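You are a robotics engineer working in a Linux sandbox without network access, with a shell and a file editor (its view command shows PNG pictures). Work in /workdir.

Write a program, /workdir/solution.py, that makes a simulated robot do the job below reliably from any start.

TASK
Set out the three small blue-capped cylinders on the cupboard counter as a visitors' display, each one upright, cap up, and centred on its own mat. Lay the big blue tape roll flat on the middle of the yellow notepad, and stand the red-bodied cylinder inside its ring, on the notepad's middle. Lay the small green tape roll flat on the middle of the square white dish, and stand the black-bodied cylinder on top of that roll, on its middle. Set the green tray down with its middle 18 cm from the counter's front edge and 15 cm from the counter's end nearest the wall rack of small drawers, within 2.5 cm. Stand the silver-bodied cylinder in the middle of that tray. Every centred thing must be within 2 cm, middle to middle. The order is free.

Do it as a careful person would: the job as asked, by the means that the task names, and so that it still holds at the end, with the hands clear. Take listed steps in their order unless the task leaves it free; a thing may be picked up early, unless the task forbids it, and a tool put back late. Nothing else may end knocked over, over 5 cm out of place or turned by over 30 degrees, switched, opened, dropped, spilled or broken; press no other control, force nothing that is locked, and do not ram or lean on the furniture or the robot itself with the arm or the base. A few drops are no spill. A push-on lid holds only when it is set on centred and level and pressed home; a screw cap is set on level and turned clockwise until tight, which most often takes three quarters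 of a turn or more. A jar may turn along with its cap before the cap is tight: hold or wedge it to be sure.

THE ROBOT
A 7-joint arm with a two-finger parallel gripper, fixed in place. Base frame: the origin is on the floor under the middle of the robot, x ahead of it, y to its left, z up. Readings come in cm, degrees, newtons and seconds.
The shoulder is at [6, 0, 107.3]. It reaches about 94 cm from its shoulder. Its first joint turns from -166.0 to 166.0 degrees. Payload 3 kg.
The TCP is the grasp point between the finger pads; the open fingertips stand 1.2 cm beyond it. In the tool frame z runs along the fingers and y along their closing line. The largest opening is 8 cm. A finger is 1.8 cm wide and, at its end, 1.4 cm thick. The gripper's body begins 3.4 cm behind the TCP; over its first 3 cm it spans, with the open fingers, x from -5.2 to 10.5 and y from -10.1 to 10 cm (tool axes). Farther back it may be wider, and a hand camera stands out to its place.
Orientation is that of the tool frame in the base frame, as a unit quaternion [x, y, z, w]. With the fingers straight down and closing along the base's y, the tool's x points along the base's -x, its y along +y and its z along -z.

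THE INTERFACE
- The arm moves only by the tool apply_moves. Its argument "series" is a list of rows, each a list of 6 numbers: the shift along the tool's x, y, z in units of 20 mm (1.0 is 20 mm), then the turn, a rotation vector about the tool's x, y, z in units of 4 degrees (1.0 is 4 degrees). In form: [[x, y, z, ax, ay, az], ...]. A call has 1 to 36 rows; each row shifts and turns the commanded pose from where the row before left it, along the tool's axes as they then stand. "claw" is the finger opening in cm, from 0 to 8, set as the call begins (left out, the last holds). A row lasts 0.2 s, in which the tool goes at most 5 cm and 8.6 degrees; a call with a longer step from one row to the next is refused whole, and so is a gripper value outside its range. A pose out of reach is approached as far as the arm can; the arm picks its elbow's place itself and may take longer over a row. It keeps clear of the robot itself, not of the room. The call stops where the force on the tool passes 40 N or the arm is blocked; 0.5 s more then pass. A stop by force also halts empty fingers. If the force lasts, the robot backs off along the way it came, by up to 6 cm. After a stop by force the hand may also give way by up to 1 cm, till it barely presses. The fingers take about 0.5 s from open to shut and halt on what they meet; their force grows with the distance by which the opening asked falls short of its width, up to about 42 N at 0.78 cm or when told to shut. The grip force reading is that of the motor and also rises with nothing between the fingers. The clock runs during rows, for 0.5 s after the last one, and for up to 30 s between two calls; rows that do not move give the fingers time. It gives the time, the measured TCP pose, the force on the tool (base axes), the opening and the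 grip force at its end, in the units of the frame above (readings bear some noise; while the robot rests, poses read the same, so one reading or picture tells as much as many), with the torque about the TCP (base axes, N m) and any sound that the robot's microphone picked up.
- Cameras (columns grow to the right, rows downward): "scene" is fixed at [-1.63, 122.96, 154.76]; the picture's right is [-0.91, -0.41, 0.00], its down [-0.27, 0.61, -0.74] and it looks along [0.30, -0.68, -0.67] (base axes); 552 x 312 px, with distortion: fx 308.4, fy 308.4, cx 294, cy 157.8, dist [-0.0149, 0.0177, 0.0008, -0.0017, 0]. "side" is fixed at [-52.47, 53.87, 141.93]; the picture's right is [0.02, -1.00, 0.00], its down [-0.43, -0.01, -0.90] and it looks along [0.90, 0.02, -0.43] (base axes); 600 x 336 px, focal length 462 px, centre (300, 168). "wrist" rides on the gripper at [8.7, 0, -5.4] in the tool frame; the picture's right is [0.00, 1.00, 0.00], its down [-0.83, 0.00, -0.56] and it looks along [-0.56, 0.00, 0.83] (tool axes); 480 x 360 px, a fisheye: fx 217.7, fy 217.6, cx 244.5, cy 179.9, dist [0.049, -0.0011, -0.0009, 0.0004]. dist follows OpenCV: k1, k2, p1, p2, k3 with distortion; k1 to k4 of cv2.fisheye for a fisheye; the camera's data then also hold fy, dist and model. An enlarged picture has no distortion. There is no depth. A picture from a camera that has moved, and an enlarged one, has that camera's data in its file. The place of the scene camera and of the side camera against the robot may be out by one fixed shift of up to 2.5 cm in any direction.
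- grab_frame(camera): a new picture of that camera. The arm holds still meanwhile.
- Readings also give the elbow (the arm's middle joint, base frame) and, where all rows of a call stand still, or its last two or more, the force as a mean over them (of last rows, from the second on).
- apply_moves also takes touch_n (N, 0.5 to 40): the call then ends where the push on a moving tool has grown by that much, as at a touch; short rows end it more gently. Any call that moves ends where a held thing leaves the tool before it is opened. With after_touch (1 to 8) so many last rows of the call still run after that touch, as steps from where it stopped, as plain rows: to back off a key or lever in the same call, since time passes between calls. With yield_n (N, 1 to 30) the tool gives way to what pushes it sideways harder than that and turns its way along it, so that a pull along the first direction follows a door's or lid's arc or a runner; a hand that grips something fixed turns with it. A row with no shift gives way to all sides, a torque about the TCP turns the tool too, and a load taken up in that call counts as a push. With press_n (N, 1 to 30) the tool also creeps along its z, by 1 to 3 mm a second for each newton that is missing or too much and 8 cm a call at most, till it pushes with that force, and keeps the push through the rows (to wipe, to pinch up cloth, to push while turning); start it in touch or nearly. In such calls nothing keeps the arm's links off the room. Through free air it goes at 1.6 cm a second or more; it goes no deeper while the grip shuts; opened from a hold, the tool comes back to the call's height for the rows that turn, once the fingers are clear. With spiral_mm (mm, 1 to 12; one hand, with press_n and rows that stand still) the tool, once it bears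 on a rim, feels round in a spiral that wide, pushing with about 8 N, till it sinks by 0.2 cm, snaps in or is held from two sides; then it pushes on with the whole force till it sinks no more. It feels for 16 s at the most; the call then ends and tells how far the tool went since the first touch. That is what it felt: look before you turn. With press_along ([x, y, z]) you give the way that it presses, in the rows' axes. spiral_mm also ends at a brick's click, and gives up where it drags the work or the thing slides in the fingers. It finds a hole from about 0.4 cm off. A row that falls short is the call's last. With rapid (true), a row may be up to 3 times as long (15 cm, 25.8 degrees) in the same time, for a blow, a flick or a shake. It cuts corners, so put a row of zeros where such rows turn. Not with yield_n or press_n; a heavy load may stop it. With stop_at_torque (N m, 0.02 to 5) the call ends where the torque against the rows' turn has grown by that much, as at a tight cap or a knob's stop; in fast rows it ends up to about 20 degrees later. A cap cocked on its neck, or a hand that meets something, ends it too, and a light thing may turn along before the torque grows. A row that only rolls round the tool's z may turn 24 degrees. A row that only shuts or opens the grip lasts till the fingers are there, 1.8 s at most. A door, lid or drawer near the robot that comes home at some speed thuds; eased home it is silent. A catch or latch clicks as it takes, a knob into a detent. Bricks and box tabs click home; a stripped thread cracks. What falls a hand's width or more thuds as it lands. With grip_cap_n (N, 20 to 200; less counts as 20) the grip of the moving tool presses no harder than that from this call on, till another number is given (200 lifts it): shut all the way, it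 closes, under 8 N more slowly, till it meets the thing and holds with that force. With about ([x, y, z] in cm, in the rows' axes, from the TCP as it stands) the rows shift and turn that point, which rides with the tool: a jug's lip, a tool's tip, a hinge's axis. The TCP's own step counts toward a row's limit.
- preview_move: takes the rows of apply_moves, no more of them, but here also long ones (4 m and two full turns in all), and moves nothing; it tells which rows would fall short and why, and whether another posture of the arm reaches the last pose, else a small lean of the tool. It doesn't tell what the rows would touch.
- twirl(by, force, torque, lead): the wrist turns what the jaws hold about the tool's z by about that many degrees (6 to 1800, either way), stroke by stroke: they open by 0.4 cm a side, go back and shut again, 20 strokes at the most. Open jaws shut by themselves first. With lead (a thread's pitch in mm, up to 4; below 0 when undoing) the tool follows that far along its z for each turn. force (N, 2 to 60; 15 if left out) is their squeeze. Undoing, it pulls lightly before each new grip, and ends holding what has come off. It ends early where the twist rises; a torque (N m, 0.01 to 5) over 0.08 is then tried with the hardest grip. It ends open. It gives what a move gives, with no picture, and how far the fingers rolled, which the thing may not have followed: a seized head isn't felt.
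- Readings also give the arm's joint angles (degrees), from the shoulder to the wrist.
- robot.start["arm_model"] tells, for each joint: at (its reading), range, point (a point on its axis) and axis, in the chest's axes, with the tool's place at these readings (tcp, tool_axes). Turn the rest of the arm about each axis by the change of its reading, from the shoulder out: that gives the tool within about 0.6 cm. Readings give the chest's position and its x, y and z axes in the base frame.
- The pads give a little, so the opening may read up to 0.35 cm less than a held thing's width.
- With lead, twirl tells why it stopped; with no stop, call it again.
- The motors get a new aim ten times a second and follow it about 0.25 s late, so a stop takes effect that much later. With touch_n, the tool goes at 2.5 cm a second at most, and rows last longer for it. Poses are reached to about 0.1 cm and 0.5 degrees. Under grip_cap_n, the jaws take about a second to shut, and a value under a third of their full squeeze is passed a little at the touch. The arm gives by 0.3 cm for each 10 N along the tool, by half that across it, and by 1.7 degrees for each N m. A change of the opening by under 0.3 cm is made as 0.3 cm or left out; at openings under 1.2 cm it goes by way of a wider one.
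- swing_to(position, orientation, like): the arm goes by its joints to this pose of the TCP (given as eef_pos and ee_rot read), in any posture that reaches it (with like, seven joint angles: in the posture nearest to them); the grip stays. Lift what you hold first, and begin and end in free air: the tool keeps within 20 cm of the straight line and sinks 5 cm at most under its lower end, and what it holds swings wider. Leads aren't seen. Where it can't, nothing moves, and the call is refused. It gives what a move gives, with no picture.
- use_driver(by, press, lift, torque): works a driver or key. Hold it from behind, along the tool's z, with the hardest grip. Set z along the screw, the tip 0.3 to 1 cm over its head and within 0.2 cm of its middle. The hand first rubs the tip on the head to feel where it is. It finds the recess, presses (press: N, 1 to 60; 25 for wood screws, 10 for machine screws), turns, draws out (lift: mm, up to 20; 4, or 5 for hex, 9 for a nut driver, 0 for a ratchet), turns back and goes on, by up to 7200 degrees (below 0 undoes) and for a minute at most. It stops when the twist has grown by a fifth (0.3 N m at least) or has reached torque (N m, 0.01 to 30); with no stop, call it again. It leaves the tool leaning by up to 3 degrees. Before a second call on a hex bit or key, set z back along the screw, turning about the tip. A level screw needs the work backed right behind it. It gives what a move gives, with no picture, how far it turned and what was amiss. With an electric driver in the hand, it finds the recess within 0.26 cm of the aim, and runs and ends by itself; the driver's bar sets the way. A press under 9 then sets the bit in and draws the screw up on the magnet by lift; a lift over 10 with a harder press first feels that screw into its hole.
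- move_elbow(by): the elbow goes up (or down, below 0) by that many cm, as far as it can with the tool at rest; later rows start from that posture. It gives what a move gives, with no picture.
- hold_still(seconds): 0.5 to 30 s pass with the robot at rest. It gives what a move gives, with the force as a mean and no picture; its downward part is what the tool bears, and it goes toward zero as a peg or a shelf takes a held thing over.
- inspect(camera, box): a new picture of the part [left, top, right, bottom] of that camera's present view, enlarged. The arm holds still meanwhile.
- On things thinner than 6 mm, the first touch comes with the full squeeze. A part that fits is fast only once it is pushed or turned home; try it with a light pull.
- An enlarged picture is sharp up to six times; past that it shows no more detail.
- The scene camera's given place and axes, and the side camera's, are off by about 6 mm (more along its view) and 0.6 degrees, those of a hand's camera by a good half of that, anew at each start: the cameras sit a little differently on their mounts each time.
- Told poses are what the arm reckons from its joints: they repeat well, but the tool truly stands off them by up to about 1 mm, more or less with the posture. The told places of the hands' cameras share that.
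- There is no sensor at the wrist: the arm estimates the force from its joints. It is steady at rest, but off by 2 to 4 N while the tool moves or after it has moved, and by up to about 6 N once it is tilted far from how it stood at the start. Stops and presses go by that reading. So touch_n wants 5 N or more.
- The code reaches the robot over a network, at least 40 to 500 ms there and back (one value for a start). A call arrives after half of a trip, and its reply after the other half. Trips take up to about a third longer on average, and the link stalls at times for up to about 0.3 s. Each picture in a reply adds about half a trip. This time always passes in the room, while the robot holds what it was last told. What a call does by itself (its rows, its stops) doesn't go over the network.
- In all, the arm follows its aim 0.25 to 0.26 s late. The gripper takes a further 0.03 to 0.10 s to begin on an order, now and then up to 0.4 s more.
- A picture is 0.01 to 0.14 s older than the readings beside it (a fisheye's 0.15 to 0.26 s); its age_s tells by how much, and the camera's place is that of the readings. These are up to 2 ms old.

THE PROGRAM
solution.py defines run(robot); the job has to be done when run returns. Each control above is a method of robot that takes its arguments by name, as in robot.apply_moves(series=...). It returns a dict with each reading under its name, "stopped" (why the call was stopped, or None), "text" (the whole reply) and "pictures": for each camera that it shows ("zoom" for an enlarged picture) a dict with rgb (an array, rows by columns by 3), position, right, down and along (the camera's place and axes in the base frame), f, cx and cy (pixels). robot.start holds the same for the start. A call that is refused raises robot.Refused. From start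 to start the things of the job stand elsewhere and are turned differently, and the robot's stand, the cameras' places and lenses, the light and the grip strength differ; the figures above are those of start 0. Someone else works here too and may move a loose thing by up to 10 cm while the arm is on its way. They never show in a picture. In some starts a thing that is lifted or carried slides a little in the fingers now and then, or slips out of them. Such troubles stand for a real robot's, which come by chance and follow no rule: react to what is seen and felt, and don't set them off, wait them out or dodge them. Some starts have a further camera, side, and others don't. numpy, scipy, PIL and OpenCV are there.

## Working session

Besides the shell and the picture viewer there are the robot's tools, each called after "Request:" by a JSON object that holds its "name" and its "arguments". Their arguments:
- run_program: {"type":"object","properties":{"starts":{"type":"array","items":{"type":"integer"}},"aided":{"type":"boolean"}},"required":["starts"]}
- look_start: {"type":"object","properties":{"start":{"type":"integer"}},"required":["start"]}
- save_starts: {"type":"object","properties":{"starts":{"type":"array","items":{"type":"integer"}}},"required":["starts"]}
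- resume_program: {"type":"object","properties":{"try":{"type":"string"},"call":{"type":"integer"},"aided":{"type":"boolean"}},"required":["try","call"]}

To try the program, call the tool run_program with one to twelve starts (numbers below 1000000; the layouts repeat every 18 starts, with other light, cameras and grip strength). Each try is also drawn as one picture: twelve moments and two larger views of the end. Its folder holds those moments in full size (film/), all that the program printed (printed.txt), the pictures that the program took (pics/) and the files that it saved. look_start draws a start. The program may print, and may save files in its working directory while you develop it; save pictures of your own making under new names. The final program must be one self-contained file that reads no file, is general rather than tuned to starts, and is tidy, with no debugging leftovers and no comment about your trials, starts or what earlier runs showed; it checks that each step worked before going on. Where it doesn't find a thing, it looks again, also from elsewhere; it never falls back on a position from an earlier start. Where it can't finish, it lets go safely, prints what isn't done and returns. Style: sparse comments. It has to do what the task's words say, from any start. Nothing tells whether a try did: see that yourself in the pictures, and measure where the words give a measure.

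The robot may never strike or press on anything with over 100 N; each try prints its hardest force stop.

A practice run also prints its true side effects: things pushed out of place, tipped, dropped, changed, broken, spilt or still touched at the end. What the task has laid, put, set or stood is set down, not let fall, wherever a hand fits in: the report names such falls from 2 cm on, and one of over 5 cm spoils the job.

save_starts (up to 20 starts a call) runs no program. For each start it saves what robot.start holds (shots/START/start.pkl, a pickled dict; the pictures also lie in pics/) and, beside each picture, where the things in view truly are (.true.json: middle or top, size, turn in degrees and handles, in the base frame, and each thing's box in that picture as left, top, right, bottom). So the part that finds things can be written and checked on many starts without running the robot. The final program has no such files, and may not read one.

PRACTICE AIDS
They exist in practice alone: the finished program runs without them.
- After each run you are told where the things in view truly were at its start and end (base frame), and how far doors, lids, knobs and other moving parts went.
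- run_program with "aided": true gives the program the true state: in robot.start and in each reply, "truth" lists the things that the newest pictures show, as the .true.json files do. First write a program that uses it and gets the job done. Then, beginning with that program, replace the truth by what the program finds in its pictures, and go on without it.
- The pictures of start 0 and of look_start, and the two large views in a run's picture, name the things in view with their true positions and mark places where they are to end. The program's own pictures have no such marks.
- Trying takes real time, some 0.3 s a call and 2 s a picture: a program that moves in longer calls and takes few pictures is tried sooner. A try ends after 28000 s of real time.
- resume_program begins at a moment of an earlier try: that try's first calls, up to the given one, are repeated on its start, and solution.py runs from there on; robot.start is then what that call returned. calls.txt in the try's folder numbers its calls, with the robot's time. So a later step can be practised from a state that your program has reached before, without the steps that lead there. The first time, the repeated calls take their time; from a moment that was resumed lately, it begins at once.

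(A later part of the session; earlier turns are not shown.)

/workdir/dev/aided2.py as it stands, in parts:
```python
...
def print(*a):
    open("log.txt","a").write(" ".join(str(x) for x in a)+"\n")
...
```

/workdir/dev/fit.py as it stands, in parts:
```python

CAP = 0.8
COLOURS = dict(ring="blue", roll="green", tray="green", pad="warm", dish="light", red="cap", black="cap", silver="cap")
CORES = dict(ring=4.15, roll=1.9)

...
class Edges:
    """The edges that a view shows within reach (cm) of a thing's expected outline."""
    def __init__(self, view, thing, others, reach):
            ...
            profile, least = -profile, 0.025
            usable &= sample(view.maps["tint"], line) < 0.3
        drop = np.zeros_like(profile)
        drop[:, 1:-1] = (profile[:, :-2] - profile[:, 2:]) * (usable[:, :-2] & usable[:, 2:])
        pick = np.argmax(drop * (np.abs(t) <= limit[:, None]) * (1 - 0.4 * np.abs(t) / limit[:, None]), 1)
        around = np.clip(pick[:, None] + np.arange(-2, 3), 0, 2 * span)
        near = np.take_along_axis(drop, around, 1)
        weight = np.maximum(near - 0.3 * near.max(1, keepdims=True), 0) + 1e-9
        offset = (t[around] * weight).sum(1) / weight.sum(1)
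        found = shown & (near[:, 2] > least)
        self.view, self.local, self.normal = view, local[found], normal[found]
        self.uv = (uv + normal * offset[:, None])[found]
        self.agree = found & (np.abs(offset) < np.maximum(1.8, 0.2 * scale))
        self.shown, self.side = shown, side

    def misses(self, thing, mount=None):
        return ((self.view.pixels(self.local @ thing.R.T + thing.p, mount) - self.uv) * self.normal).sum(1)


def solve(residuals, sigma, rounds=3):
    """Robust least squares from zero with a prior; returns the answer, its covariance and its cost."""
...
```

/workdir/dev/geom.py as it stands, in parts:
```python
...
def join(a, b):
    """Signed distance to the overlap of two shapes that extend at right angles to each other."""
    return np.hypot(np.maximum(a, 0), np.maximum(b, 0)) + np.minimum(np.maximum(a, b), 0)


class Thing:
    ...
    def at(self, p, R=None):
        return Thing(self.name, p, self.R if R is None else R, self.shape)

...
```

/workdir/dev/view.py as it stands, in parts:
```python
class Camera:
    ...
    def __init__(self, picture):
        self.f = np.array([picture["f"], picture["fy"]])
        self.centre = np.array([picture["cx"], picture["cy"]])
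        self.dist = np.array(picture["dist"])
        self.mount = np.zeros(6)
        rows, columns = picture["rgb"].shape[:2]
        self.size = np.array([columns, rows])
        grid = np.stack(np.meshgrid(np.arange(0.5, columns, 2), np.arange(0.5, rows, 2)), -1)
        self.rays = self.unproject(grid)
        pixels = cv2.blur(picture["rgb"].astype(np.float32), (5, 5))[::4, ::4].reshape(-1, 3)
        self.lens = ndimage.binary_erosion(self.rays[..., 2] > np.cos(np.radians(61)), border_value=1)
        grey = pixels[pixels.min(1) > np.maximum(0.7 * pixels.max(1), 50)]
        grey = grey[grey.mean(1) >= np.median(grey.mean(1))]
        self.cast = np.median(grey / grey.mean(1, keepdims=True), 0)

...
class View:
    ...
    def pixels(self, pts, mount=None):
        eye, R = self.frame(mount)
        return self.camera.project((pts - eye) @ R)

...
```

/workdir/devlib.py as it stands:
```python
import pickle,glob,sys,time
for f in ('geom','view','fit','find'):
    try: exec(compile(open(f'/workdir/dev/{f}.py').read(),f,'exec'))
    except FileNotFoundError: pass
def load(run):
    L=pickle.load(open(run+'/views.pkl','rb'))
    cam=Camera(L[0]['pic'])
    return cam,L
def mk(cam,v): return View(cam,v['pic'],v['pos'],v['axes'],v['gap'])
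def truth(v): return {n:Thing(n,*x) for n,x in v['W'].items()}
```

View /workdir/pics/a.png

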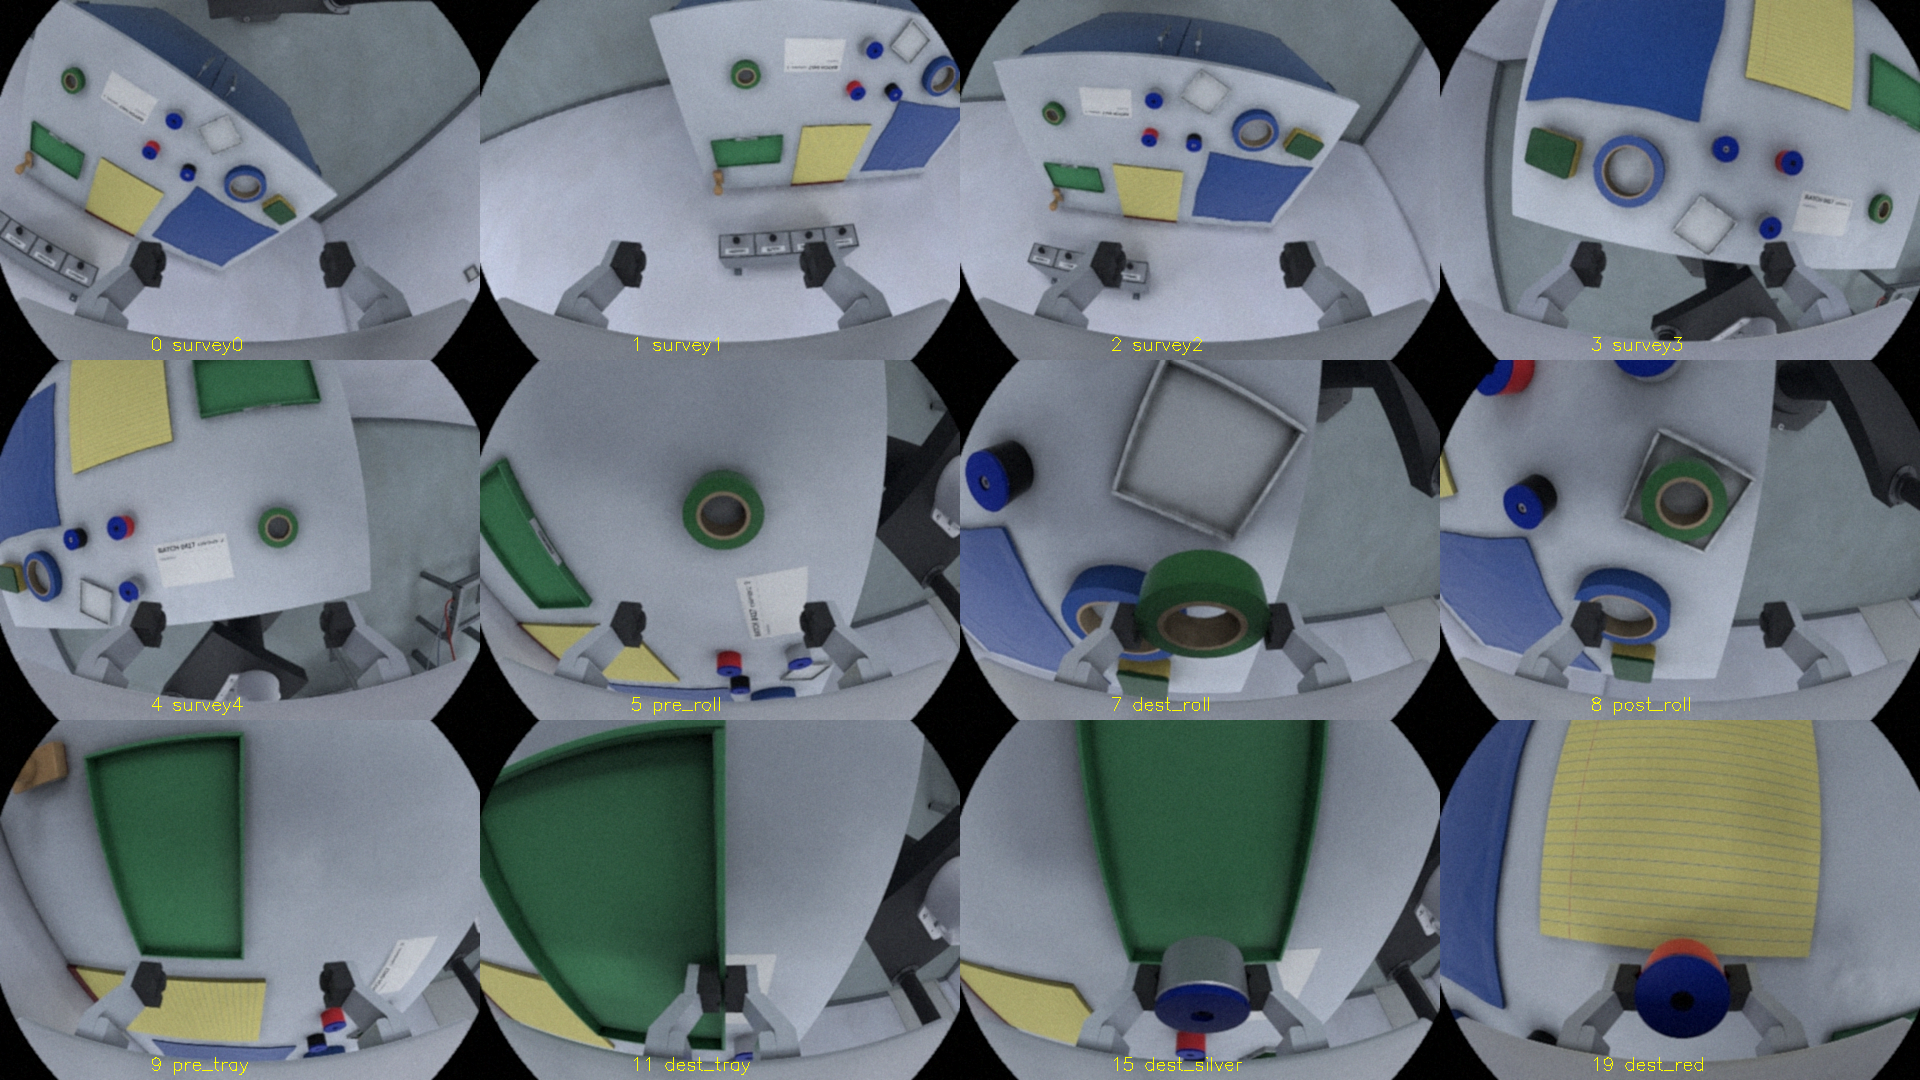

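View /workdir/start0/pics/000_scene.png

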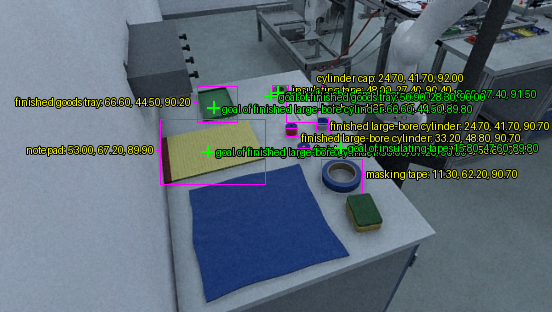

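```bash
cd /workdir && cat > t_bias.py <<'E'
exec(open('devlib.py').read())
np.set_printoptions(precision=2,suppress=True,linewidth=200)
rows=[];mounts={}
for run in sorted(glob.glob('runs/00[567]*')):
    if run.endswith('006_start21') or run.endswith('006_start25'): continue
    cam,L=load(run)
    S=[(mk(cam,v),truth(v),v) for v in L if v['tag'].split('_')[0] not in('lifted','dest')]
    for reach in (1.0,0.5,0.4):
        E=[(Edges(view,t,[o for o in W.values() if o is not t],reach),t,v) for view,W,v in S for t in W.values() if t.name in('ring','pad','tray','dish')]
        x,cov=solve(lambda x:np.concatenate([e.misses(t,cam.mount+x) for e,t,v in E]),[1]*6,2)
        cam.mount=cam.mount+x
    mounts[run]=cam.mount
    print(run,cam.mount,np.sqrt(np.diag(cov)))
    for view,W,v in S:
        for t in W.values():
            e=Edges(view,t,[o for o in W.values() if o is not t],0.5)
            if not len(e.uv): continue
            m=-e.misses(t)
            P=e.local@t.R.T+t.p
            dist=np.linalg.norm(P-view.eye,axis=1)
            core=np.hypot(*e.local[:,:2].T)<t.shape.get('r',0)-0.2
            for mi,di,ci,li in zip(m,dist,core,e.local): rows.append((t.name,'core' if ci else 'top' if li[2]>t.shape['h']-0.01 else 'low',mi,di))
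pickle.dump(mounts,open('mounts.pkl','wb'))
import collections
D=collections.defaultdict(list)
for n,k,m,d in rows: D[n,k].append((m,d))
for k in sorted(D):
    a=np.array(D[k]);out=[]
    for lo,hi in((0,15),(15,22),(22,35),(35,50),(50,90)):
        s=(a[:,1]>=lo)&(a[:,1]<hi)
        out.append('%5.2f±%.2f px (%5.2fcm)'%(np.median(a[s,0]),1.48*np.median(np.abs(a[s,0]-np.median(a[s,0]))),np.median(a[s,0]*a[s,1]/218)) if s.sum()>20 else ' '*23)
    print('%-18s'%str(k),' | '.join(out))
E
python t_bias.py; python - <<'E'
import pickle
L=pickle.load(open('/workdir/runs/006_start18/views.pkl','rb'))
for t in L[3]['truth']: print(t)
print({k:v for k,v in L[3]['pic'].items() if k!='rgb'})
E
```

```text
runs/005_start5 [ 0.01  0.15 -0.31  0.03 -0.07 -0.02] [0.01 0.02 0.01 0.03 0.02 0.02]
runs/006_start18 [-0.06  0.22 -0.06  0.06  0.13 -0.05] [0.02 0.02 0.01 0.03 0.03 0.02]
runs/006_start19 [-0.11  0.3  -0.11  0.06  0.04 -0.41] [0.01 0.02 0.01 0.03 0.02 0.02]
runs/006_start20 [ 0.25  0.24  0.45 -0.22 -0.2   0.12] [0.01 0.02 0.01 0.03 0.02 0.02]
runs/006_start22 [ 0.06 -0.02  0.04 -0.12  0.14  0.14] [0.02 0.02 0.01 0.03 0.03 0.02]
runs/006_start24 [ 0.11  0.08  0.11 -0.3   0.14 -0.07] [0.01 0.02 0.01 0.03 0.02 0.02]
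runs/006_start26 [-0.25  0.2  -0.64  0.08  0.33  0.06] [0.02 0.02 0.01 0.03 0.02 0.02]
runs/006_start27 [-0.09 -0.12 -0.33 -0.72  0.24 -0.29] [0.01 0.02 0.01 0.03 0.02 0.02]
runs/006_start28 [-0.09 -0.12 -0.46 -0.42  0.34 -0.02] [0.01 0.02 0.01 0.03 0.02 0.02]
runs/007_start25 [-0.21 -0.16  0.02  0.03  0.21 -0.15] [0.01 0.02 0.01 0.03 0.02 0.02]
('black', 'low')   -2.01±3.47 px (-0.12cm) | -2.07±1.39 px (-0.18cm) | -0.84±1.26 px (-0.12cm) | -0.98±0.80 px (-0.20cm) | -0.46±0.84 px (-0.12cm)
('black', 'top')   -1.20±2.55 px (-0.08cm) | -1.02±1.23 px (-0.09cm) | -0.78±0.87 px (-0.11cm) | -1.06±0.67 px (-0.23cm) | -1.00±0.73 px (-0.26cm)
('dish', 'top')                            |  0.95±2.15 px ( 0.07cm) |  0.51±1.14 px ( 0.06cm) |  0.27±1.08 px ( 0.05cm) |  0.78±1.20 px ( 0.20cm)
('pad', 'low')                             | -0.01±1.42 px (-0.00cm) | -0.09±1.15 px (-0.01cm) |  0.04±0.77 px ( 0.01cm) |  0.14±0.66 px ( 0.04cm)
('pad', 'top')                             |  0.71±1.35 px ( 0.07cm) |  0.11±0.78 px ( 0.01cm) |  0.08±0.53 px ( 0.02cm) | -0.01±0.45 px (-0.00cm)
('red', 'low')                             | -2.71±1.50 px (-0.23cm) | -3.18±0.86 px (-0.39cm) | -2.14±0.96 px (-0.41cm) | -2.05±0.92 px (-0.51cm)
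('red', 'top')                             | -0.98±1.60 px (-0.08cm) | -0.99±0.64 px (-0.11cm) | -0.72±0.89 px (-0.13cm) | -0.97±0.88 px (-0.24cm)
('ring', 'core')                           |  0.20±1.40 px ( 0.02cm) | -0.12±0.72 px (-0.02cm) | -0.19±0.76 px (-0.04cm) | -0.02±0.65 px (-0.01cm)
('ring', 'low')                            | -1.02±0.81 px (-0.09cm) | -0.42±0.87 px (-0.06cm) | -1.08±0.83 px (-0.21cm) | -0.27±0.65 px (-0.07cm)
('ring', 'top')                            | -0.89±1.54 px (-0.08cm) | -0.39±0.76 px (-0.05cm) | -0.53±0.87 px (-0.10cm) | -0.36±0.59 px (-0.10cm)
('roll', 'core')   -3.49±2.41 px (-0.24cm) | -1.60±2.15 px (-0.14cm) | -1.52±0.82 px (-0.18cm) | -0.71±0.98 px (-0.14cm) | -0.57±0.95 px (-0.15cm)
('roll', 'low')                            | -1.50±2.18 px (-0.12cm) | -1.24±1.38 px (-0.15cm) | -0.89±0.91 px (-0.17cm) | -0.69±0.91 px (-0.18cm)
('roll', 'top')                            | -0.17±2.00 px (-0.01cm) | -0.03±0.87 px (-0.00cm) | -0.50±0.82 px (-0.10cm) | -0.43±0.83 px (-0.12cm)
('silver', 'low')  -3.06±3.04 px (-0.21cm) | -2.20±2.91 px (-0.15cm) | -1.47±1.85 px (-0.22cm) | -1.90±1.35 px (-0.36cm) | -1.89±1.08 px (-0.45cm)
('silver', 'top')  -0.92±2.86 px (-0.06cm) | -1.14±2.17 px (-0.08cm) | -0.81±0.96 px (-0.12cm) | -0.90±0.94 px (-0.17cm) | -0.98±0.95 px (-0.24cm)
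('tray', 'low')                            |  0.23±1.17 px ( 0.02cm) | -0.97±1.28 px (-0.12cm) | -1.09±0.91 px (-0.21cm) | -0.92±0.76 px (-0.27cm)
('tray', 'top')     1.31±1.46 px ( 0.09cm) | -0.66±2.07 px (-0.05cm) | -0.63±1.08 px (-0.08cm) | -0.65±0.87 px (-0.12cm) | -0.84±0.62 px (-0.25cm)
{'name': 'masking tape', 'centre': [11.3, 62.2, 90.7], 'size': [11.2, 11.2, 2.5], 'yaw': -135.0, 'tilt': 0, 'foot_top_z': [89.5, 92.0]}
{'name': 'notepad', 'centre': [53.0, 67.2, 89.9], 'size': [21.0, 29.7, 0.8], 'yaw': -45.0, 'tilt': 0, 'foot_top_z': [89.5, 90.3]}
{'name': 'finished large-bore cylinder', 'centre': [33.2, 48.8, 90.7], 'size': [4.0, 4.0, 2.5], 'yaw': -135.0, 'tilt': 0, 'foot_top_z': [89.5, 92.0]}
{'name': 'insulating tape', 'centre': [48.0, 27.4, 90.4], 'size': [6.2, 6.2, 1.9], 'yaw': 141.0, 'tilt': 0, 'foot_top_z': [89.5, 91.4]}
{'name': 'weighing dish', 'top': [15.8, 47.6, 89.8], 'size': [7.2, 7.2], 'yaw': 108.0}
{'name': 'finished small-bore cylinder', 'centre': [25.5, 56.6, 90.7], 'size': [4.0, 4.0, 2.5], 'yaw': -135.0, 'tilt': 0, 'foot_top_z': [89.5, 92.0]}
{'name': 'finished goods tray', 'centre': [66.6, 44.5, 90.2], 'size': [20.0, 11.5, 1.4], 'yaw': -45.0, 'tilt': 0, 'foot_top_z': [89.5, 90.9]}
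{'name': 'cupboard counter', 'top': [31.8, 53.0, 89.5], 'size': [38.0, 86.0], 'yaw': -135.0}
{'name': 'finished large-bore cylinder', 'centre': [24.7, 41.7, 90.7], 'size': [4.0, 4.0, 2.5], 'yaw': -135.0, 'tilt': 0, 'foot_top_z': [89.5, 92.0]}
{'name': 'finished goods tray', 'top': [66.6, 44.5, 89.8], 'size': [19.2, 10.7], 'yaw': -45.0}
{'name': 'cylinder cap', 'centre': [25.5, 56.6, 92.0], 'size': [4.0, 4.0, 0.8], 'yaw': -135.0, 'tilt': 0, 'foot_top_z': [91.6, 92.4]}
{'name': 'weighing dish', 'centre': [15.8, 47.6, 90.0], 'size': [8.0, 8.0, 1.0], 'yaw': 108.0, 'tilt': 0, 'foot_top_z': [89.5, 90.5]}
{'name': 'cylinder cap', 'centre': [24.7, 41.7, 92.0], 'size': [4.0, 4.0, 0.8], 'yaw': -135.0, 'tilt': 0, 'foot_top_z': [91.6, 92.4]}
{'name': 'cylinder cap', 'centre': [33.2, 48.8, 92.0], 'size': [4.0, 4.0, 0.8], 'yaw': -135.0, 'tilt': 0, 'foot_top_z': [91.6, 92.4]}
{'name': 'sponge', 'centre': [2.1, 72.8, 91.1], 'corners': [[7.1, 70.9, 89.8], [2.0, 78.2, 89.8], [-2.9, 74.8, 91.2], [2.2, 67.4, 92.4]], 'top_z': 92.7}
{'name': 'batch card', 'centre': [35.4, 35.4, 89.7], 'corners': [[37.2, 28.2, 89.5], [42.5, 33.6, 89.5], [33.6, 42.5, 89.5], [28.2, 37.2, 89.5]], 'top_z': 89.8, 'own_corners': [[28.2, 37.2, 89.5], [37.2, 28.2, 89.5], [42.5, 33.6, 89.5], [33.6, 42.5, 89.5]], 'lies_open': 1.0}
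{'position': array([ 21.06,  60.4 , 123.99]), 'right': array([ 0.8186, -0.5743, -0.0058]), 'down': array([-0.5664, -0.8089,  0.1576]), 'along': array([-0.0952, -0.1257, -0.9875]), 'f': 217.7, 'cx': 244.5, 'cy': 179.9, 'fy': 217.6, 'dist': array([ 0.049 , -0.0011, -0.0009,  0.0004]), 'model': 'fisheye', 'age_s': 0.243}
```

```bash
cd /workdir && cat > t_tip.py <<'E'
exec(open('devlib.py').read())
ims=[]
for run in ['runs/006_start18','runs/006_start20','runs/006_start26','runs/006_start27']:
    cam,L=load(run)
    st=np.array([v['pic']['rgb'] for v in L[:5]]).astype(np.float32)
    m=st.max(0)
    ims.append(np.hstack([cv2.resize(m[228:300,a:a+72],None,fx=4,fy=4,interpolation=cv2.INTER_CUBIC) for a in (112,306)]))
    print([v['gap'] for v in L[:5]])
cv2.imwrite('pics/a.png',np.clip(np.vstack([np.hstack(ims[:2]),np.hstack(ims[2:])])[...,::-1]*1.3,0,255))
E
python t_tip.py
```

```text
[7.99, 7.99, 7.99, 7.99, 7.99]
[8.02, 8.02, 8.02, 8.02, 8.02]
[7.99, 7.99, 7.99, 7.99, 7.99]
[8.0, 8.0, 8.0, 8.0, 8.0][ WARN:0@0.369] global loadsave.cpp:1063 imwrite_ Unsupported depth image for selected encoder is fallbacked to CV_8U.
```

View /workdir/pics/a.png

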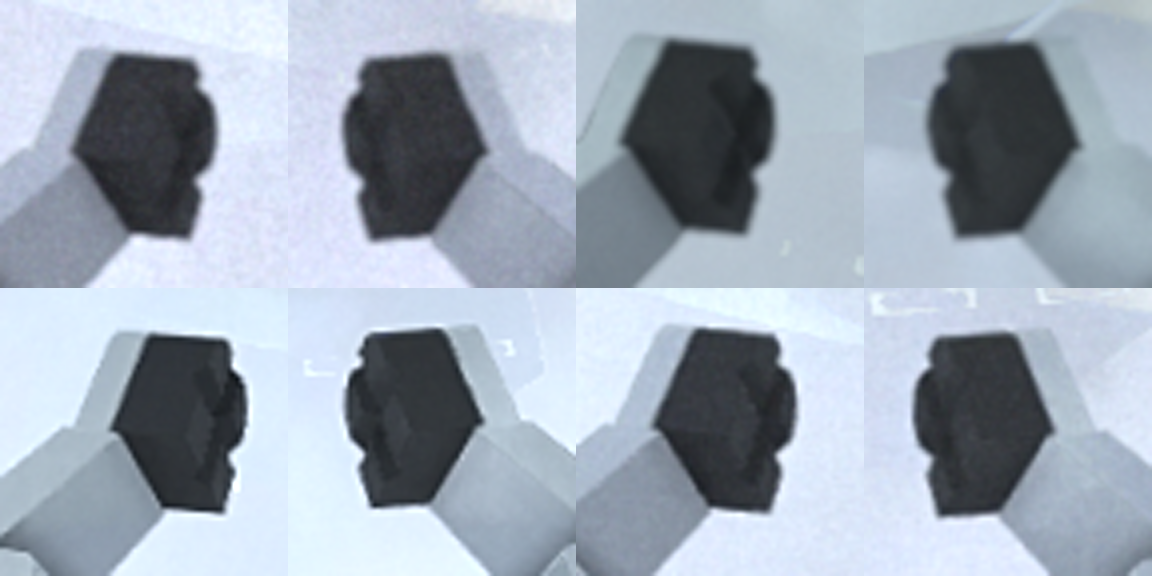

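```bash
cd /workdir && python - <<'E'
import re
s=open('dev/fit.py').read()
s=s.replace('''CAP = 0.8
''','''CAP = 0.4
''').replace("CORES = dict(ring=4.15, roll=1.9)","CORES = dict(ring=4.15, roll=2.0)\n# How far inside a true edge each colour map changes, in pixels.\nBLEED = dict(blue=0.4, green=0.7, warm=0.0, light=-0.4, cap=0.95)")
s=s.replace("offset = (t[around] * weight).sum(1) / weight.sum(1)","offset = (t[around] * weight).sum(1) / weight.sum(1) + BLEED[COLOURS[thing.name]]")
open('dev/fit.py','w').write(s)
s=open('dev/view.py').read()
s=s.replace('''np.array([picture["cx"], picture["cy"]])''','''np.array([picture["cx"], picture["cy"]]) - 0.5''')
open('dev/view.py','w').write(s)
E
python t_bias.py
cat > t_tip.py <<'E'
exec(open('devlib.py').read())
np.set_printoptions(precision=2,suppress=True,linewidth=200)
mounts=pickle.load(open('mounts.pkl','rb'));D=[]
for run,m in mounts.items():
    cam,L=load(run);cam.mount=m
    V=[mk(cam,v) for v in L[:5]]
    b=np.max([cv2.blur(v['pic']['rgb'].astype(np.float32).mean(2),(3,3)) for v in L[:5]],0)
    for s in(1,-1):
        uv=V[0].pixels(L[0]['pos']+L[0]['axes']@[0,s*4.5,0.3])
        x,y=uv.round().astype(int);w=b[y-40:y+41,x-35:x+36]
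        lo=np.percentile(w,5);hi=np.percentile(w,50)
        mask=w<lo+0.3*(hi-lo)
        lab,n=ndimage.label(mask);k=np.argmax(np.bincount(lab.ravel())[1:])+1
        c=np.array(ndimage.center_of_mass(lab==k))[::-1]+[x-35,y-40]
        D.append((V[0],L[0],s,c,(lab==k).sum()))
f=lambda p:np.array([v.pixels(l['pos']+l['axes']@[p[0],s*(l['gap']/2+p[1]),p[2]])-c for v,l,s,c,a in D])
r=least_squares(lambda p:f(p).ravel(),[0,.5,.3]);print(r.x);print(np.c_[f(r.x).reshape(-1,4),np.array([d[4] for d in D]).reshape(-1,2)])
r=least_squares(lambda p:f([0,*p]).ravel(),[.5,.3]);print(r.x,r.cost)
E
python t_tip.py
```

```text
runs/005_start5 [ 0.01  0.07 -0.32  0.09 -0.2   0.01] [0.01 0.02 0.01 0.03 0.02 0.02]
runs/006_start18 [-0.1   0.18 -0.03  0.14  0.02 -0.01] [0.02 0.02 0.01 0.03 0.03 0.02]
runs/006_start19 [-0.09  0.26 -0.11  0.17 -0.1  -0.37] [0.01 0.02 0.01 0.03 0.02 0.02]
runs/006_start20 [ 0.22  0.2   0.44 -0.13 -0.28  0.07] [0.01 0.02 0.01 0.03 0.02 0.02]
runs/006_start22 [ 0.04 -0.08  0.01 -0.06  0.05  0.13] [0.02 0.02 0.01 0.03 0.02 0.02]
runs/006_start24 [ 0.11  0.06  0.09 -0.16  0.03 -0.09] [0.02 0.02 0.01 0.03 0.02 0.02]
runs/006_start26 [-0.25  0.15 -0.57  0.15  0.17  0.09] [0.02 0.02 0.01 0.03 0.03 0.02]
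runs/006_start27 [-0.09 -0.18 -0.32 -0.65  0.11 -0.29] [0.01 0.02 0.01 0.03 0.02 0.02]
runs/006_start28 [-0.1  -0.11 -0.41 -0.31  0.22  0.  ] [0.01 0.02 0.01 0.03 0.02 0.02]
runs/007_start25 [-0.21 -0.21  0.01  0.12  0.07 -0.14] [0.01 0.02 0.01 0.03 0.02 0.02]
('black', 'low')    0.70±2.73 px ( 0.05cm) |  0.78±1.51 px ( 0.06cm) |  0.93±1.04 px ( 0.13cm) |  1.20±0.94 px ( 0.24cm) |  1.28±1.03 px ( 0.33cm)
('black', 'top')   -0.37±2.26 px (-0.02cm) | -0.19±1.30 px (-0.02cm) |  0.13±0.86 px ( 0.02cm) | -0.15±0.70 px (-0.03cm) | -0.04±0.74 px (-0.01cm)
('dish', 'top')                            |  0.67±1.91 px ( 0.06cm) |  0.14±1.15 px ( 0.02cm) | -0.11±1.07 px (-0.02cm) |  0.40±1.18 px ( 0.10cm)
('pad', 'low')                             | -0.12±0.89 px (-0.01cm) | -0.01±1.11 px (-0.00cm) |  0.07±0.77 px ( 0.01cm) |  0.12±0.68 px ( 0.03cm)
('pad', 'top')                             |  0.45±1.23 px ( 0.04cm) |  0.07±0.82 px ( 0.01cm) |  0.09±0.56 px ( 0.02cm) |  0.03±0.44 px ( 0.01cm)
('red', 'low')                             | -0.52±1.41 px (-0.04cm) | -0.66±0.69 px (-0.09cm) | -0.45±0.68 px (-0.08cm) | -0.39±0.97 px (-0.09cm)
('red', 'top')                             |  0.02±1.50 px ( 0.00cm) | -0.06±0.73 px (-0.01cm) |  0.22±0.88 px ( 0.04cm) | -0.01±0.87 px (-0.00cm)
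('ring', 'core')                           |  0.59±1.50 px ( 0.05cm) |  0.25±0.74 px ( 0.04cm) |  0.21±0.80 px ( 0.04cm) |  0.37±0.68 px ( 0.10cm)
('ring', 'low')                            | -0.83±0.94 px (-0.08cm) |  0.04±0.84 px ( 0.01cm) | -0.62±0.78 px (-0.12cm) |  0.09±0.68 px ( 0.02cm)
('ring', 'top')                            | -0.45±1.60 px (-0.04cm) |  0.01±0.78 px ( 0.00cm) | -0.18±0.85 px (-0.03cm) |  0.09±0.65 px ( 0.02cm)
('roll', 'core')   -0.75±2.52 px (-0.05cm) |  0.10±1.82 px ( 0.01cm) | -0.05±0.83 px (-0.01cm) |  0.38±0.87 px ( 0.08cm) |  0.33±0.89 px ( 0.09cm)
('roll', 'low')                            | -0.60±2.12 px (-0.05cm) | -0.50±1.40 px (-0.06cm) | -0.21±0.88 px (-0.04cm) |  0.02±0.85 px ( 0.00cm)
('roll', 'top')                            |  0.44±1.83 px ( 0.03cm) |  0.55±0.85 px ( 0.07cm) |  0.15±0.76 px ( 0.03cm) |  0.27±0.78 px ( 0.07cm)
('silver', 'low')  -0.44±2.73 px (-0.03cm) |  0.18±2.82 px ( 0.01cm) | -0.02±1.03 px (-0.00cm) |  0.15±0.89 px ( 0.03cm) | -0.11±0.88 px (-0.03cm)
('silver', 'top')  -0.15±2.60 px (-0.01cm) | -0.32±2.00 px (-0.02cm) |  0.11±0.86 px ( 0.02cm) |  0.04±0.94 px ( 0.01cm) | -0.02±0.93 px (-0.00cm)
('tray', 'low')                            |  0.80±1.37 px ( 0.07cm) | -0.26±1.03 px (-0.03cm) | -0.33±0.66 px (-0.07cm) | -0.20±0.70 px (-0.06cm)
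('tray', 'top')     1.85±1.34 px ( 0.13cm) | -0.09±1.99 px (-0.01cm) | -0.03±1.04 px (-0.00cm) |  0.04±0.80 px ( 0.01cm) | -0.13±0.56 px (-0.04cm)
[-16.76   9.28  11.16]
[[  -1.58    2.65   -6.29    1.7  1076.   1079.  ]
 [   3.99   -1.8     3.86   -1.08 1149.   1160.  ]
 [  -2.74    1.29   -5.09    0.16 1161.   1155.  ]
 [  -0.85    0.49    5.14    0.16 1267.   1275.  ]
 [  -1.87   -0.72   -1.85   -1.22 1190.   1184.  ]
 [   0.65    1.98    5.83    2.19 1217.   1235.  ]
 [   2.66    0.68   -4.46    0.23 1068.   1077.  ]
 [   1.96    1.24    2.11    1.3  1123.   1146.  ]
 [   3.5    -2.86    2.72   -2.3  1144.   1148.  ]
 [  -4.95   -1.83   -1.4    -2.32 1226.   1211.  ]]
[0.53 0.3 ] 316.3174662468794
```

```bash
cd /workdir && cat >> t_tip.py <<'E'
print(np.c_[f([0,*r.x]).reshape(-1,4),np.array(list(mounts.values()))])
for v,l,s,c,a in D[::2]:
    p=l['pic'];print(p['f'],p['fy'],p['cx'],p['cy'],p['dist'],(v.told_p-l['pos'])@l['axes'],l['axes'].T@v.told_R[:,2],l['gap'])
for v,l,s,c,a in D: v.camera.mount=np.zeros(6)
print(f([0,*r.x]).reshape(-1,4))
E
python t_tip.py | tail -31
```

```text
[0.53 0.3 ] 316.3174662468794
[[-5.03  1.57 -7.99  0.15  0.01  0.07 -0.32  0.09 -0.2   0.01]
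 [ 8.38 -3.42  6.88 -1.99 -0.1   0.18 -0.03  0.14  0.02 -0.01]
 [-1.55 -2.76 -5.68 -3.84 -0.09  0.26 -0.11  0.17 -0.1  -0.37]
 [-2.06  0.69 -2.63 -0.57  0.22  0.2   0.44 -0.13 -0.28  0.07]
 [-3.51  0.64 -5.1  -0.36  0.04 -0.08  0.01 -0.06  0.05  0.13]
 [-0.23  4.24  4.39  4.22  0.11  0.06  0.09 -0.16  0.03 -0.09]
 [ 3.94 -4.25 -0.45 -4.27 -0.25  0.15 -0.57  0.15  0.17  0.09]
 [ 0.78  4.73  5.25  5.   -0.09 -0.18 -0.32 -0.65  0.11 -0.29]
 [ 5.09 -2.96  7.38 -1.83 -0.1  -0.11 -0.41 -0.31  0.22  0.  ]
 [-4.25  1.8  -1.27  1.41 -0.21 -0.21  0.01  0.12  0.07 -0.14]]
217.7 217.6 244.5 179.9 [ 0.05 -0.   -0.    0.  ] [ 8.63  0.2  -5.19] [-0.56  0.    0.83] 8.0
217.7 217.6 244.5 179.9 [ 0.05 -0.   -0.    0.  ] [ 8.64 -0.2  -5.18] [-0.56 -0.    0.83] 7.99
217.7 217.6 244.5 179.9 [ 0.05 -0.   -0.    0.  ] [ 8.52  0.07 -5.21] [-0.56 -0.    0.83] 8.01
217.7 217.6 244.5 179.9 [ 0.05 -0.   -0.    0.  ] [ 8.64  0.13 -5.27] [-0.56 -0.    0.83] 8.02
217.7 217.6 244.5 179.9 [ 0.05 -0.   -0.    0.  ] [ 8.56  0.16 -5.23] [-0.56 -0.    0.83] 7.99
217.7 217.6 244.5 179.9 [ 0.05 -0.   -0.    0.  ] [ 8.86 -0.02 -5.21] [-0.56  0.    0.83] 7.99
217.7 217.6 244.5 179.9 [ 0.05 -0.   -0.    0.  ] [ 8.44  0.03 -5.16] [-0.56 -0.    0.83] 7.99
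217.7 217.6 244.5 179.9 [ 0.05 -0.   -0.    0.  ] [ 8.9   0.01 -5.19] [-0.56 -0.    0.83] 8.0
217.7 217.6 244.5 179.9 [ 0.05 -0.   -0.    0.  ] [ 8.62 -0.16 -5.2 ] [-0.56 -0.    0.83] 8.0
217.7 217.6 244.5 179.9 [ 0.05 -0.   -0.    0.  ] [ 8.67  0.17 -5.22] [-0.56  0.    0.83] 8.0
[[ -3.2    4.81 -11.09   3.45]
 [  6.58  -0.07   5.21   1.06]
 [ -2.76   2.06  -7.75   1.9 ]
 [ -2.99   1.47   4.53   1.01]
 [ -2.67  -0.65  -4.42  -1.94]
 [  1.31   4.99   7.59   5.67]
 [  4.33   2.74  -8.87   1.53]
 [  3.01   5.88   1.5    6.71]
 [  7.79  -0.73   2.94  -0.  ]
 [ -7.43  -2.58  -4.96  -3.33]]
```

```bash
cd /workdir && python - <<'E'
exec(open('devlib.py').read())
np.set_printoptions(precision=2,suppress=True,linewidth=200)
for run in ['runs/006_start18','runs/006_start27']:
    cam,L=load(run)
    for l in L[:14]:
        p=l['pic'];R=l['axes'].T@np.array([p['right'],p['down'],p['along']]).T
        print(l['tag'],(p['position']-l['pos'])@l['axes'],Rotation.from_matrix(R).as_euler('xyz',degrees=True),p['age_s'])
import pickle
for s in range(4):
    st=pickle.load(open(f'shots/{s}/start.pkl','rb'));p=st['pictures']['wrist'];A=Rotation.from_quat(st['ee_rot']).as_matrix()
    print((p['position']-np.array(st['eef_pos']))@A,Rotation.from_matrix(A.T@np.array([p['right'],p['down'],p['along']]).T).as_euler('xyz',degrees=True))
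E
head -30 runs/006_start18/calls.txt
```

```text
survey0 [ 8.64 -0.2  -5.18] [-34.29   0.    90.15] 0.238
survey1 [ 8.57 -0.15 -5.15] [-34.27   0.08  90.05] 0.24
survey2 [ 8.61 -0.2  -5.18] [-34.26   0.04  90.  ] 0.253
survey3 [ 8.72  0.19 -5.18] [-34.24   0.01  90.04] 0.243
survey4 [ 8.77  0.12 -5.12] [-34.22   0.01  90.08] 0.252
pre_roll [ 8.78 -0.18 -5.2 ] [-34.29  -0.09  90.12] 0.253
lifted_roll [ 8.79 -0.18 -5.2 ] [-34.27  -0.04  90.13] 0.253
dest_roll [ 8.84 -0.15 -5.18] [-34.33  -0.    90.15] 0.236
post_roll [ 8.83 -0.14 -5.18] [-34.34  -0.02  90.15] 0.252
pre_tray [ 8.81 -0.13 -5.21] [-34.24   0.01  90.15] 0.24
lifted_tray [ 8.81 -0.14 -5.21] [-34.25   0.04  90.12] 0.246
dest_tray [ 8.82 -0.14 -5.22] [-34.29   0.04  90.14] 0.232
post_tray [ 8.83 -0.13 -5.2 ] [-34.34   0.02  90.15] 0.238
pre_silver [ 8.85 -0.13 -5.19] [-34.26  -0.1   90.09] 0.237
survey0 [ 8.9   0.01 -5.19] [-34.27  -0.08  90.07] 0.192
survey1 [ 8.83 -0.17 -5.25] [-34.15  -0.04  89.99] 0.202
survey2 [ 8.89 -0.11 -5.24] [-34.21  -0.01  90.  ] 0.212
survey3 [ 8.42  0.12 -5.28] [-34.28   0.    89.91] 0.187
survey4 [ 8.48  0.18 -5.26] [-34.27  -0.05  90.01] 0.187
pre_roll [ 8.85  0.09 -5.2 ] [-34.19  -0.07  90.  ] 0.21
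lifted_roll [ 8.85  0.09 -5.2 ] [-34.17   0.02  89.95] 0.208
dest_roll [ 8.82  0.14 -5.17] [-34.2    0.09  89.96] 0.202
post_roll [ 8.83  0.17 -5.17] [-34.27   0.03  90.05] 0.187
pre_tray [ 8.81  0.15 -5.19] [-34.21  -0.09  90.05] 0.196
lifted_tray [ 8.82  0.12 -5.19] [-34.11  -0.06  90.  ] 0.201
dest_tray [ 8.81  0.12 -5.2 ] [-34.2   -0.    89.96] 0.201
post_tray [ 8.82  0.11 -5.19] [-34.21   0.06  89.99] 0.186
pre_silver [ 8.84  0.14 -5.17] [-34.25   0.    90.01] 0.183
[ 8.46  0.02 -5.21] [-34.15  -0.01  90.01]
[ 8.72  0.12 -5.24] [-34.25   0.07  89.93]
[ 8.46 -0.08 -5.18] [-34.28  -0.07  89.99]
[ 8.78  0.06 -5.24] [-34.15  -0.02  89.92]
1 4.0 s apply_moves
2 4.1 s grab_frame
3 8.3 s apply_moves
4 8.4 s grab_frame
5 12.9 s apply_moves
6 13.0 s grab_frame
7 20.4 s apply_moves
8 20.5 s grab_frame
9 24.8 s apply_moves
10 24.9 s grab_frame
11 31.0 s apply_moves
12 31.1 s grab_frame
13 32.7 s apply_moves
14 35.3 s apply_moves
15 36.9 s apply_moves
16 38.7 s apply_moves
17 38.8 s grab_frame
18 45.6 s apply_moves
19 45.7 s grab_frame
20 48.0 s apply_moves
21 50.5 s apply_moves
22 53.3 s apply_moves
23 54.9 s apply_moves
24 56.7 s apply_moves
25 58.3 s apply_moves
26 58.4 s grab_frame
27 63.9 s apply_moves
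28 64.0 s grab_frame
29 65.6 s apply_moves
30 68.2 s apply_moves
```

```bash
cd /workdir && python - <<'E'
exec(open('devlib.py').read())
np.set_printoptions(precision=2,suppress=True,linewidth=200)
for run in sorted(glob.glob('runs/00[567]*')):
    cam,L=load(run)
    A=np.vstack([np.c_[l['axes'],np.eye(3)] for l in L]);y=np.concatenate([l['pic']['position']-l['pos'] for l in L])
    x=np.linalg.lstsq(A,y,rcond=None)[0];print(run,x,np.std(A@x-y).round(3),np.abs(A@x-y).max().round(2))
import pickle
st=pickle.load(open(f'shots/0/start.pkl','rb'));print(st['text'][:1500]);print(st['arm_model'])
E
```

```text
runs/005_start5 [ 8.66 -0.   -5.34 -0.1   0.19 -0.14] 0.018 0.04
runs/006_start18 [ 8.66 -0.   -5.34  0.21 -0.02 -0.14] 0.015 0.04
runs/006_start19 [ 8.65 -0.02 -5.27 -0.03  0.15 -0.05] 0.017 0.04
runs/006_start20 [ 8.65 -0.01 -5.34 -0.11  0.09 -0.09] 0.017 0.07
runs/006_start21 [ 8.66 -0.01 -5.34  0.18 -0.14 -0.16] 0.017 0.05
runs/006_start22 [ 8.66  0.   -5.36 -0.    0.16 -0.12] 0.018 0.05
runs/006_start24 [ 8.66  0.01 -5.35 -0.19  0.03 -0.14] 0.02 0.07
runs/006_start25 [ 8.67 -0.02 -5.32 -0.2  -0.06 -0.12] 0.015 0.04
runs/006_start26 [ 8.66  0.   -5.37  0.22  0.07 -0.18] 0.016 0.04
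runs/006_start27 [ 8.66  0.01 -5.37 -0.13 -0.16 -0.18] 0.016 0.04
runs/006_start28 [ 8.67  0.01 -5.37  0.11 -0.12 -0.15] 0.017 0.04
runs/007_start25 [ 8.66 -0.01 -5.33 -0.2  -0.06 -0.12] 0.016 0.04
t: 0.0
eef_pos: [40.17, 8.32, 112.2]
ee_rot: [0.0, 1.0, 0.0, -0.001]
contact_force: [0.0, 0.0, 0.0]
torque: [0.0, 0.0, 0.0]
finger_gap: 8.0
grasp_force: 0.0
joint angles: [11.6, -37.3, 1.8, 146.0, 1.1, 71.4, 12.6]
elbow: [-6.41, -2.31, 137.41]
chest position: [-0.02, -0.01, 107.31]
chest axes: [[1.0, 0.0, 0.0], [0.0, 1.0, 0.0], [0.0, 0.0, 1.0]]
{'at': [11.58, -37.31, 1.77, 146.03, 1.14, 71.42, 12.63], 'range': [[-164.0, 164.0], [-99.0, 99.0], [-164.0, 164.0], [6.0, 174.0], [-164.0, 164.0], [-33.0, 179.0], [-209.0, 119.0]], 'point': [[6.0, 0.0, 0.0], [6.0, 0.0, 0.0], [-12.77, -3.84, 25.13], [-6.39, -2.28, 30.13], [31.65, 6.4, 25.62], [31.65, 6.4, 25.62], [40.21, 8.32, 14.89]], 'axis': [[0.0, 0.0, 1.0], [-0.2007, 0.9797, 0.0], [-0.5939, -0.1217, 0.7953], [-0.2246, 0.9743, -0.0187], [0.9242, 0.2069, -0.321], [-0.2184, 0.9759, 0.0001], [-0.0025, -0.0004, -1.0]], 'slides': [False, False, False, False, False, False, False], 'tcp': [40.18, 8.32, 4.89], 'tool_axes': [[-1.0, 0.0002, 0.0025], [0.0002, 1.0, -0.0004], [-0.0025, -0.0004, -1.0]]}
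```

```bash
cd /workdir && cat > t_b.py <<'E'
exec(open('devlib.py').read())
np.set_printoptions(precision=2,suppress=True,linewidth=200)
for run in sorted(glob.glob('runs/00[567]*')):
    if run.endswith('006_start21') or run.endswith('006_start25'): continue
    cam,L=load(run)
    A=np.vstack([np.c_[l['axes'],np.eye(3)] for l in L]);y=np.concatenate([l['pic']['position']-l['pos'] for l in L])
    b=np.linalg.lstsq(A,y,rcond=None)[0][3:]
    S=[(mk(cam,v),truth(v),v) for v in L if v['tag'].split('_')[0] not in('lifted','dest')]
    sh=np.zeros(3)
    for reach in (1.0,0.5,0.4):
        E=[(Edges(view,t.at(t.p+sh),[o for o in W.values() if o is not t],reach),t,v) for view,W,v in S for t in W.values() if t.name in('ring','pad','tray','dish','silver','roll')]
        f=lambda x:np.concatenate([e.misses(t.at(t.p+sh+x[6:]),cam.mount+x[:6]) for e,t,v in E])
        x,cov=solve(f,[1]*9,2);r=f(x)
        cam.mount=cam.mount+x[:6];sh=sh+x[6:]
    held=[((truth(l)[l['held']].p-l['pos'])@l['axes'][:,1],l['axes'][:,1]@b) for l in L if l['held'] in('red','black','silver','roll')]
    print(run,'b',b,'shift',sh,'mount',cam.mount,'mad %.2f'%np.median(np.abs(r)));print('    ',np.array(held).T.tolist() and np.array(held).T[0],np.array(held).T[1])
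E
python t_b.py
```

```text
runs/005_start5 b [-0.1   0.19 -0.14] shift [ 0.    0.21 -0.12] mount [-0.2   0.04 -0.26  0.06 -0.03  0.03] mad 0.30
     [-0.01 -0.    0.09  0.04 -0.08 -0.1   0.12  0.08] [-0.03 -0.06 -0.06 -0.06 -0.2  -0.2  -0.07 -0.06]
runs/006_start18 b [ 0.21 -0.02 -0.14] shift [ 0.26 -0.04 -0.09] mount [ 0.13 -0.    0.02  0.08 -0.12  0.  ] mad 0.30
     [ 0.03 -0.01 -0.02 -0.08 -0.04 -0.08 -0.12  0.08] [-0.17 -0.14 -0.14 -0.14  0.18  0.18  0.11 -0.14]
runs/006_start19 b [-0.03  0.15 -0.05] shift [0.03 0.19 0.04] mount [-0.25  0.15 -0.2   0.01  0.01 -0.37] mad 0.28
     [ 0.07  0.01  0.04 -0.02  0.   -0.03 -0.    0.03] [-0.06 -0.08 -0.08 -0.08 -0.12 -0.12 -0.15 -0.08]
runs/006_start20 b [-0.11  0.09 -0.09] shift [-0.08  0.    0.05] mount [ 0.24  0.24  0.39 -0.13 -0.29  0.06] mad 0.29
     [-0.01 -0.02 -0.01  0.01  0.05  0.02 -0.04  0.07] [-0.01  0.02  0.02  0.02 -0.14 -0.14 -0.13  0.02]
runs/006_start22 b [-0.    0.16 -0.12] shift [-0.    0.15 -0.07] mount [-0.06 -0.05  0.08 -0.02  0.11  0.1 ] mad 0.29
     [ 0.01  0.01  0.04  0.06  0.07 -0.03  0.07 -0.06] [-0.02  0.    0.    0.   -0.16 -0.16 -0.15  0.  ]
runs/006_start24 b [-0.19  0.03 -0.14] shift [-0.24 -0.01 -0.1 ] mount [ 0.26  0.19  0.29 -0.02 -0.09 -0.1 ] mad 0.29
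     [ 0.04  0.01 -0.06  0.05  0.03 -0.05  0.   -0.02] [ 0.19  0.19  0.19  0.19 -0.05 -0.05  0.03  0.19]
runs/006_start26 b [ 0.22  0.07 -0.18] shift [ 0.25 -0.   -0.07] mount [-0.13 -0.05 -0.56  0.06  0.13  0.13] mad 0.36
     [ 0.04  0.04 -0.04 -0.    0.01 -0.    0.03 -0.06] [-0.2  -0.2  -0.2  -0.2   0.12  0.12  0.03 -0.2 ]
runs/006_start27 b [-0.13 -0.16 -0.18] shift [-0.21 -0.11 -0.19] mount [ 0.11 -0.03 -0.08 -0.34 -0.07 -0.25] mad 0.32
     [-0.03 -0.11  0.   -0.02  0.05  0.1   0.07 -0.12] [0.07 0.13 0.14 0.13 0.14 0.14 0.19 0.13]
runs/006_start28 b [ 0.11 -0.12 -0.15] shift [ 0.   -0.25 -0.2 ] mount [ 0.19 -0.19 -0.21 -0.13 -0.09  0.05] mad 0.45
     [ 0.   -0.09 -0.02  0.01 -0.05 -0.07 -0.01 -0.01] [0.04 0.01 0.01 0.01 0.16 0.16 0.15 0.01]
runs/007_start25 b [-0.2  -0.06 -0.12] shift [-0.16 -0.15 -0.07] mount [-0.15 -0.05  0.18  0.32  0.02 -0.14] mad 0.32
     [-0.07 -0.02 -0.05 -0.07 -0.1   0.02 -0.09  0.03] [ 0.18  0.18  0.18  0.18 -0.11 -0.11 -0.03  0.18]
```

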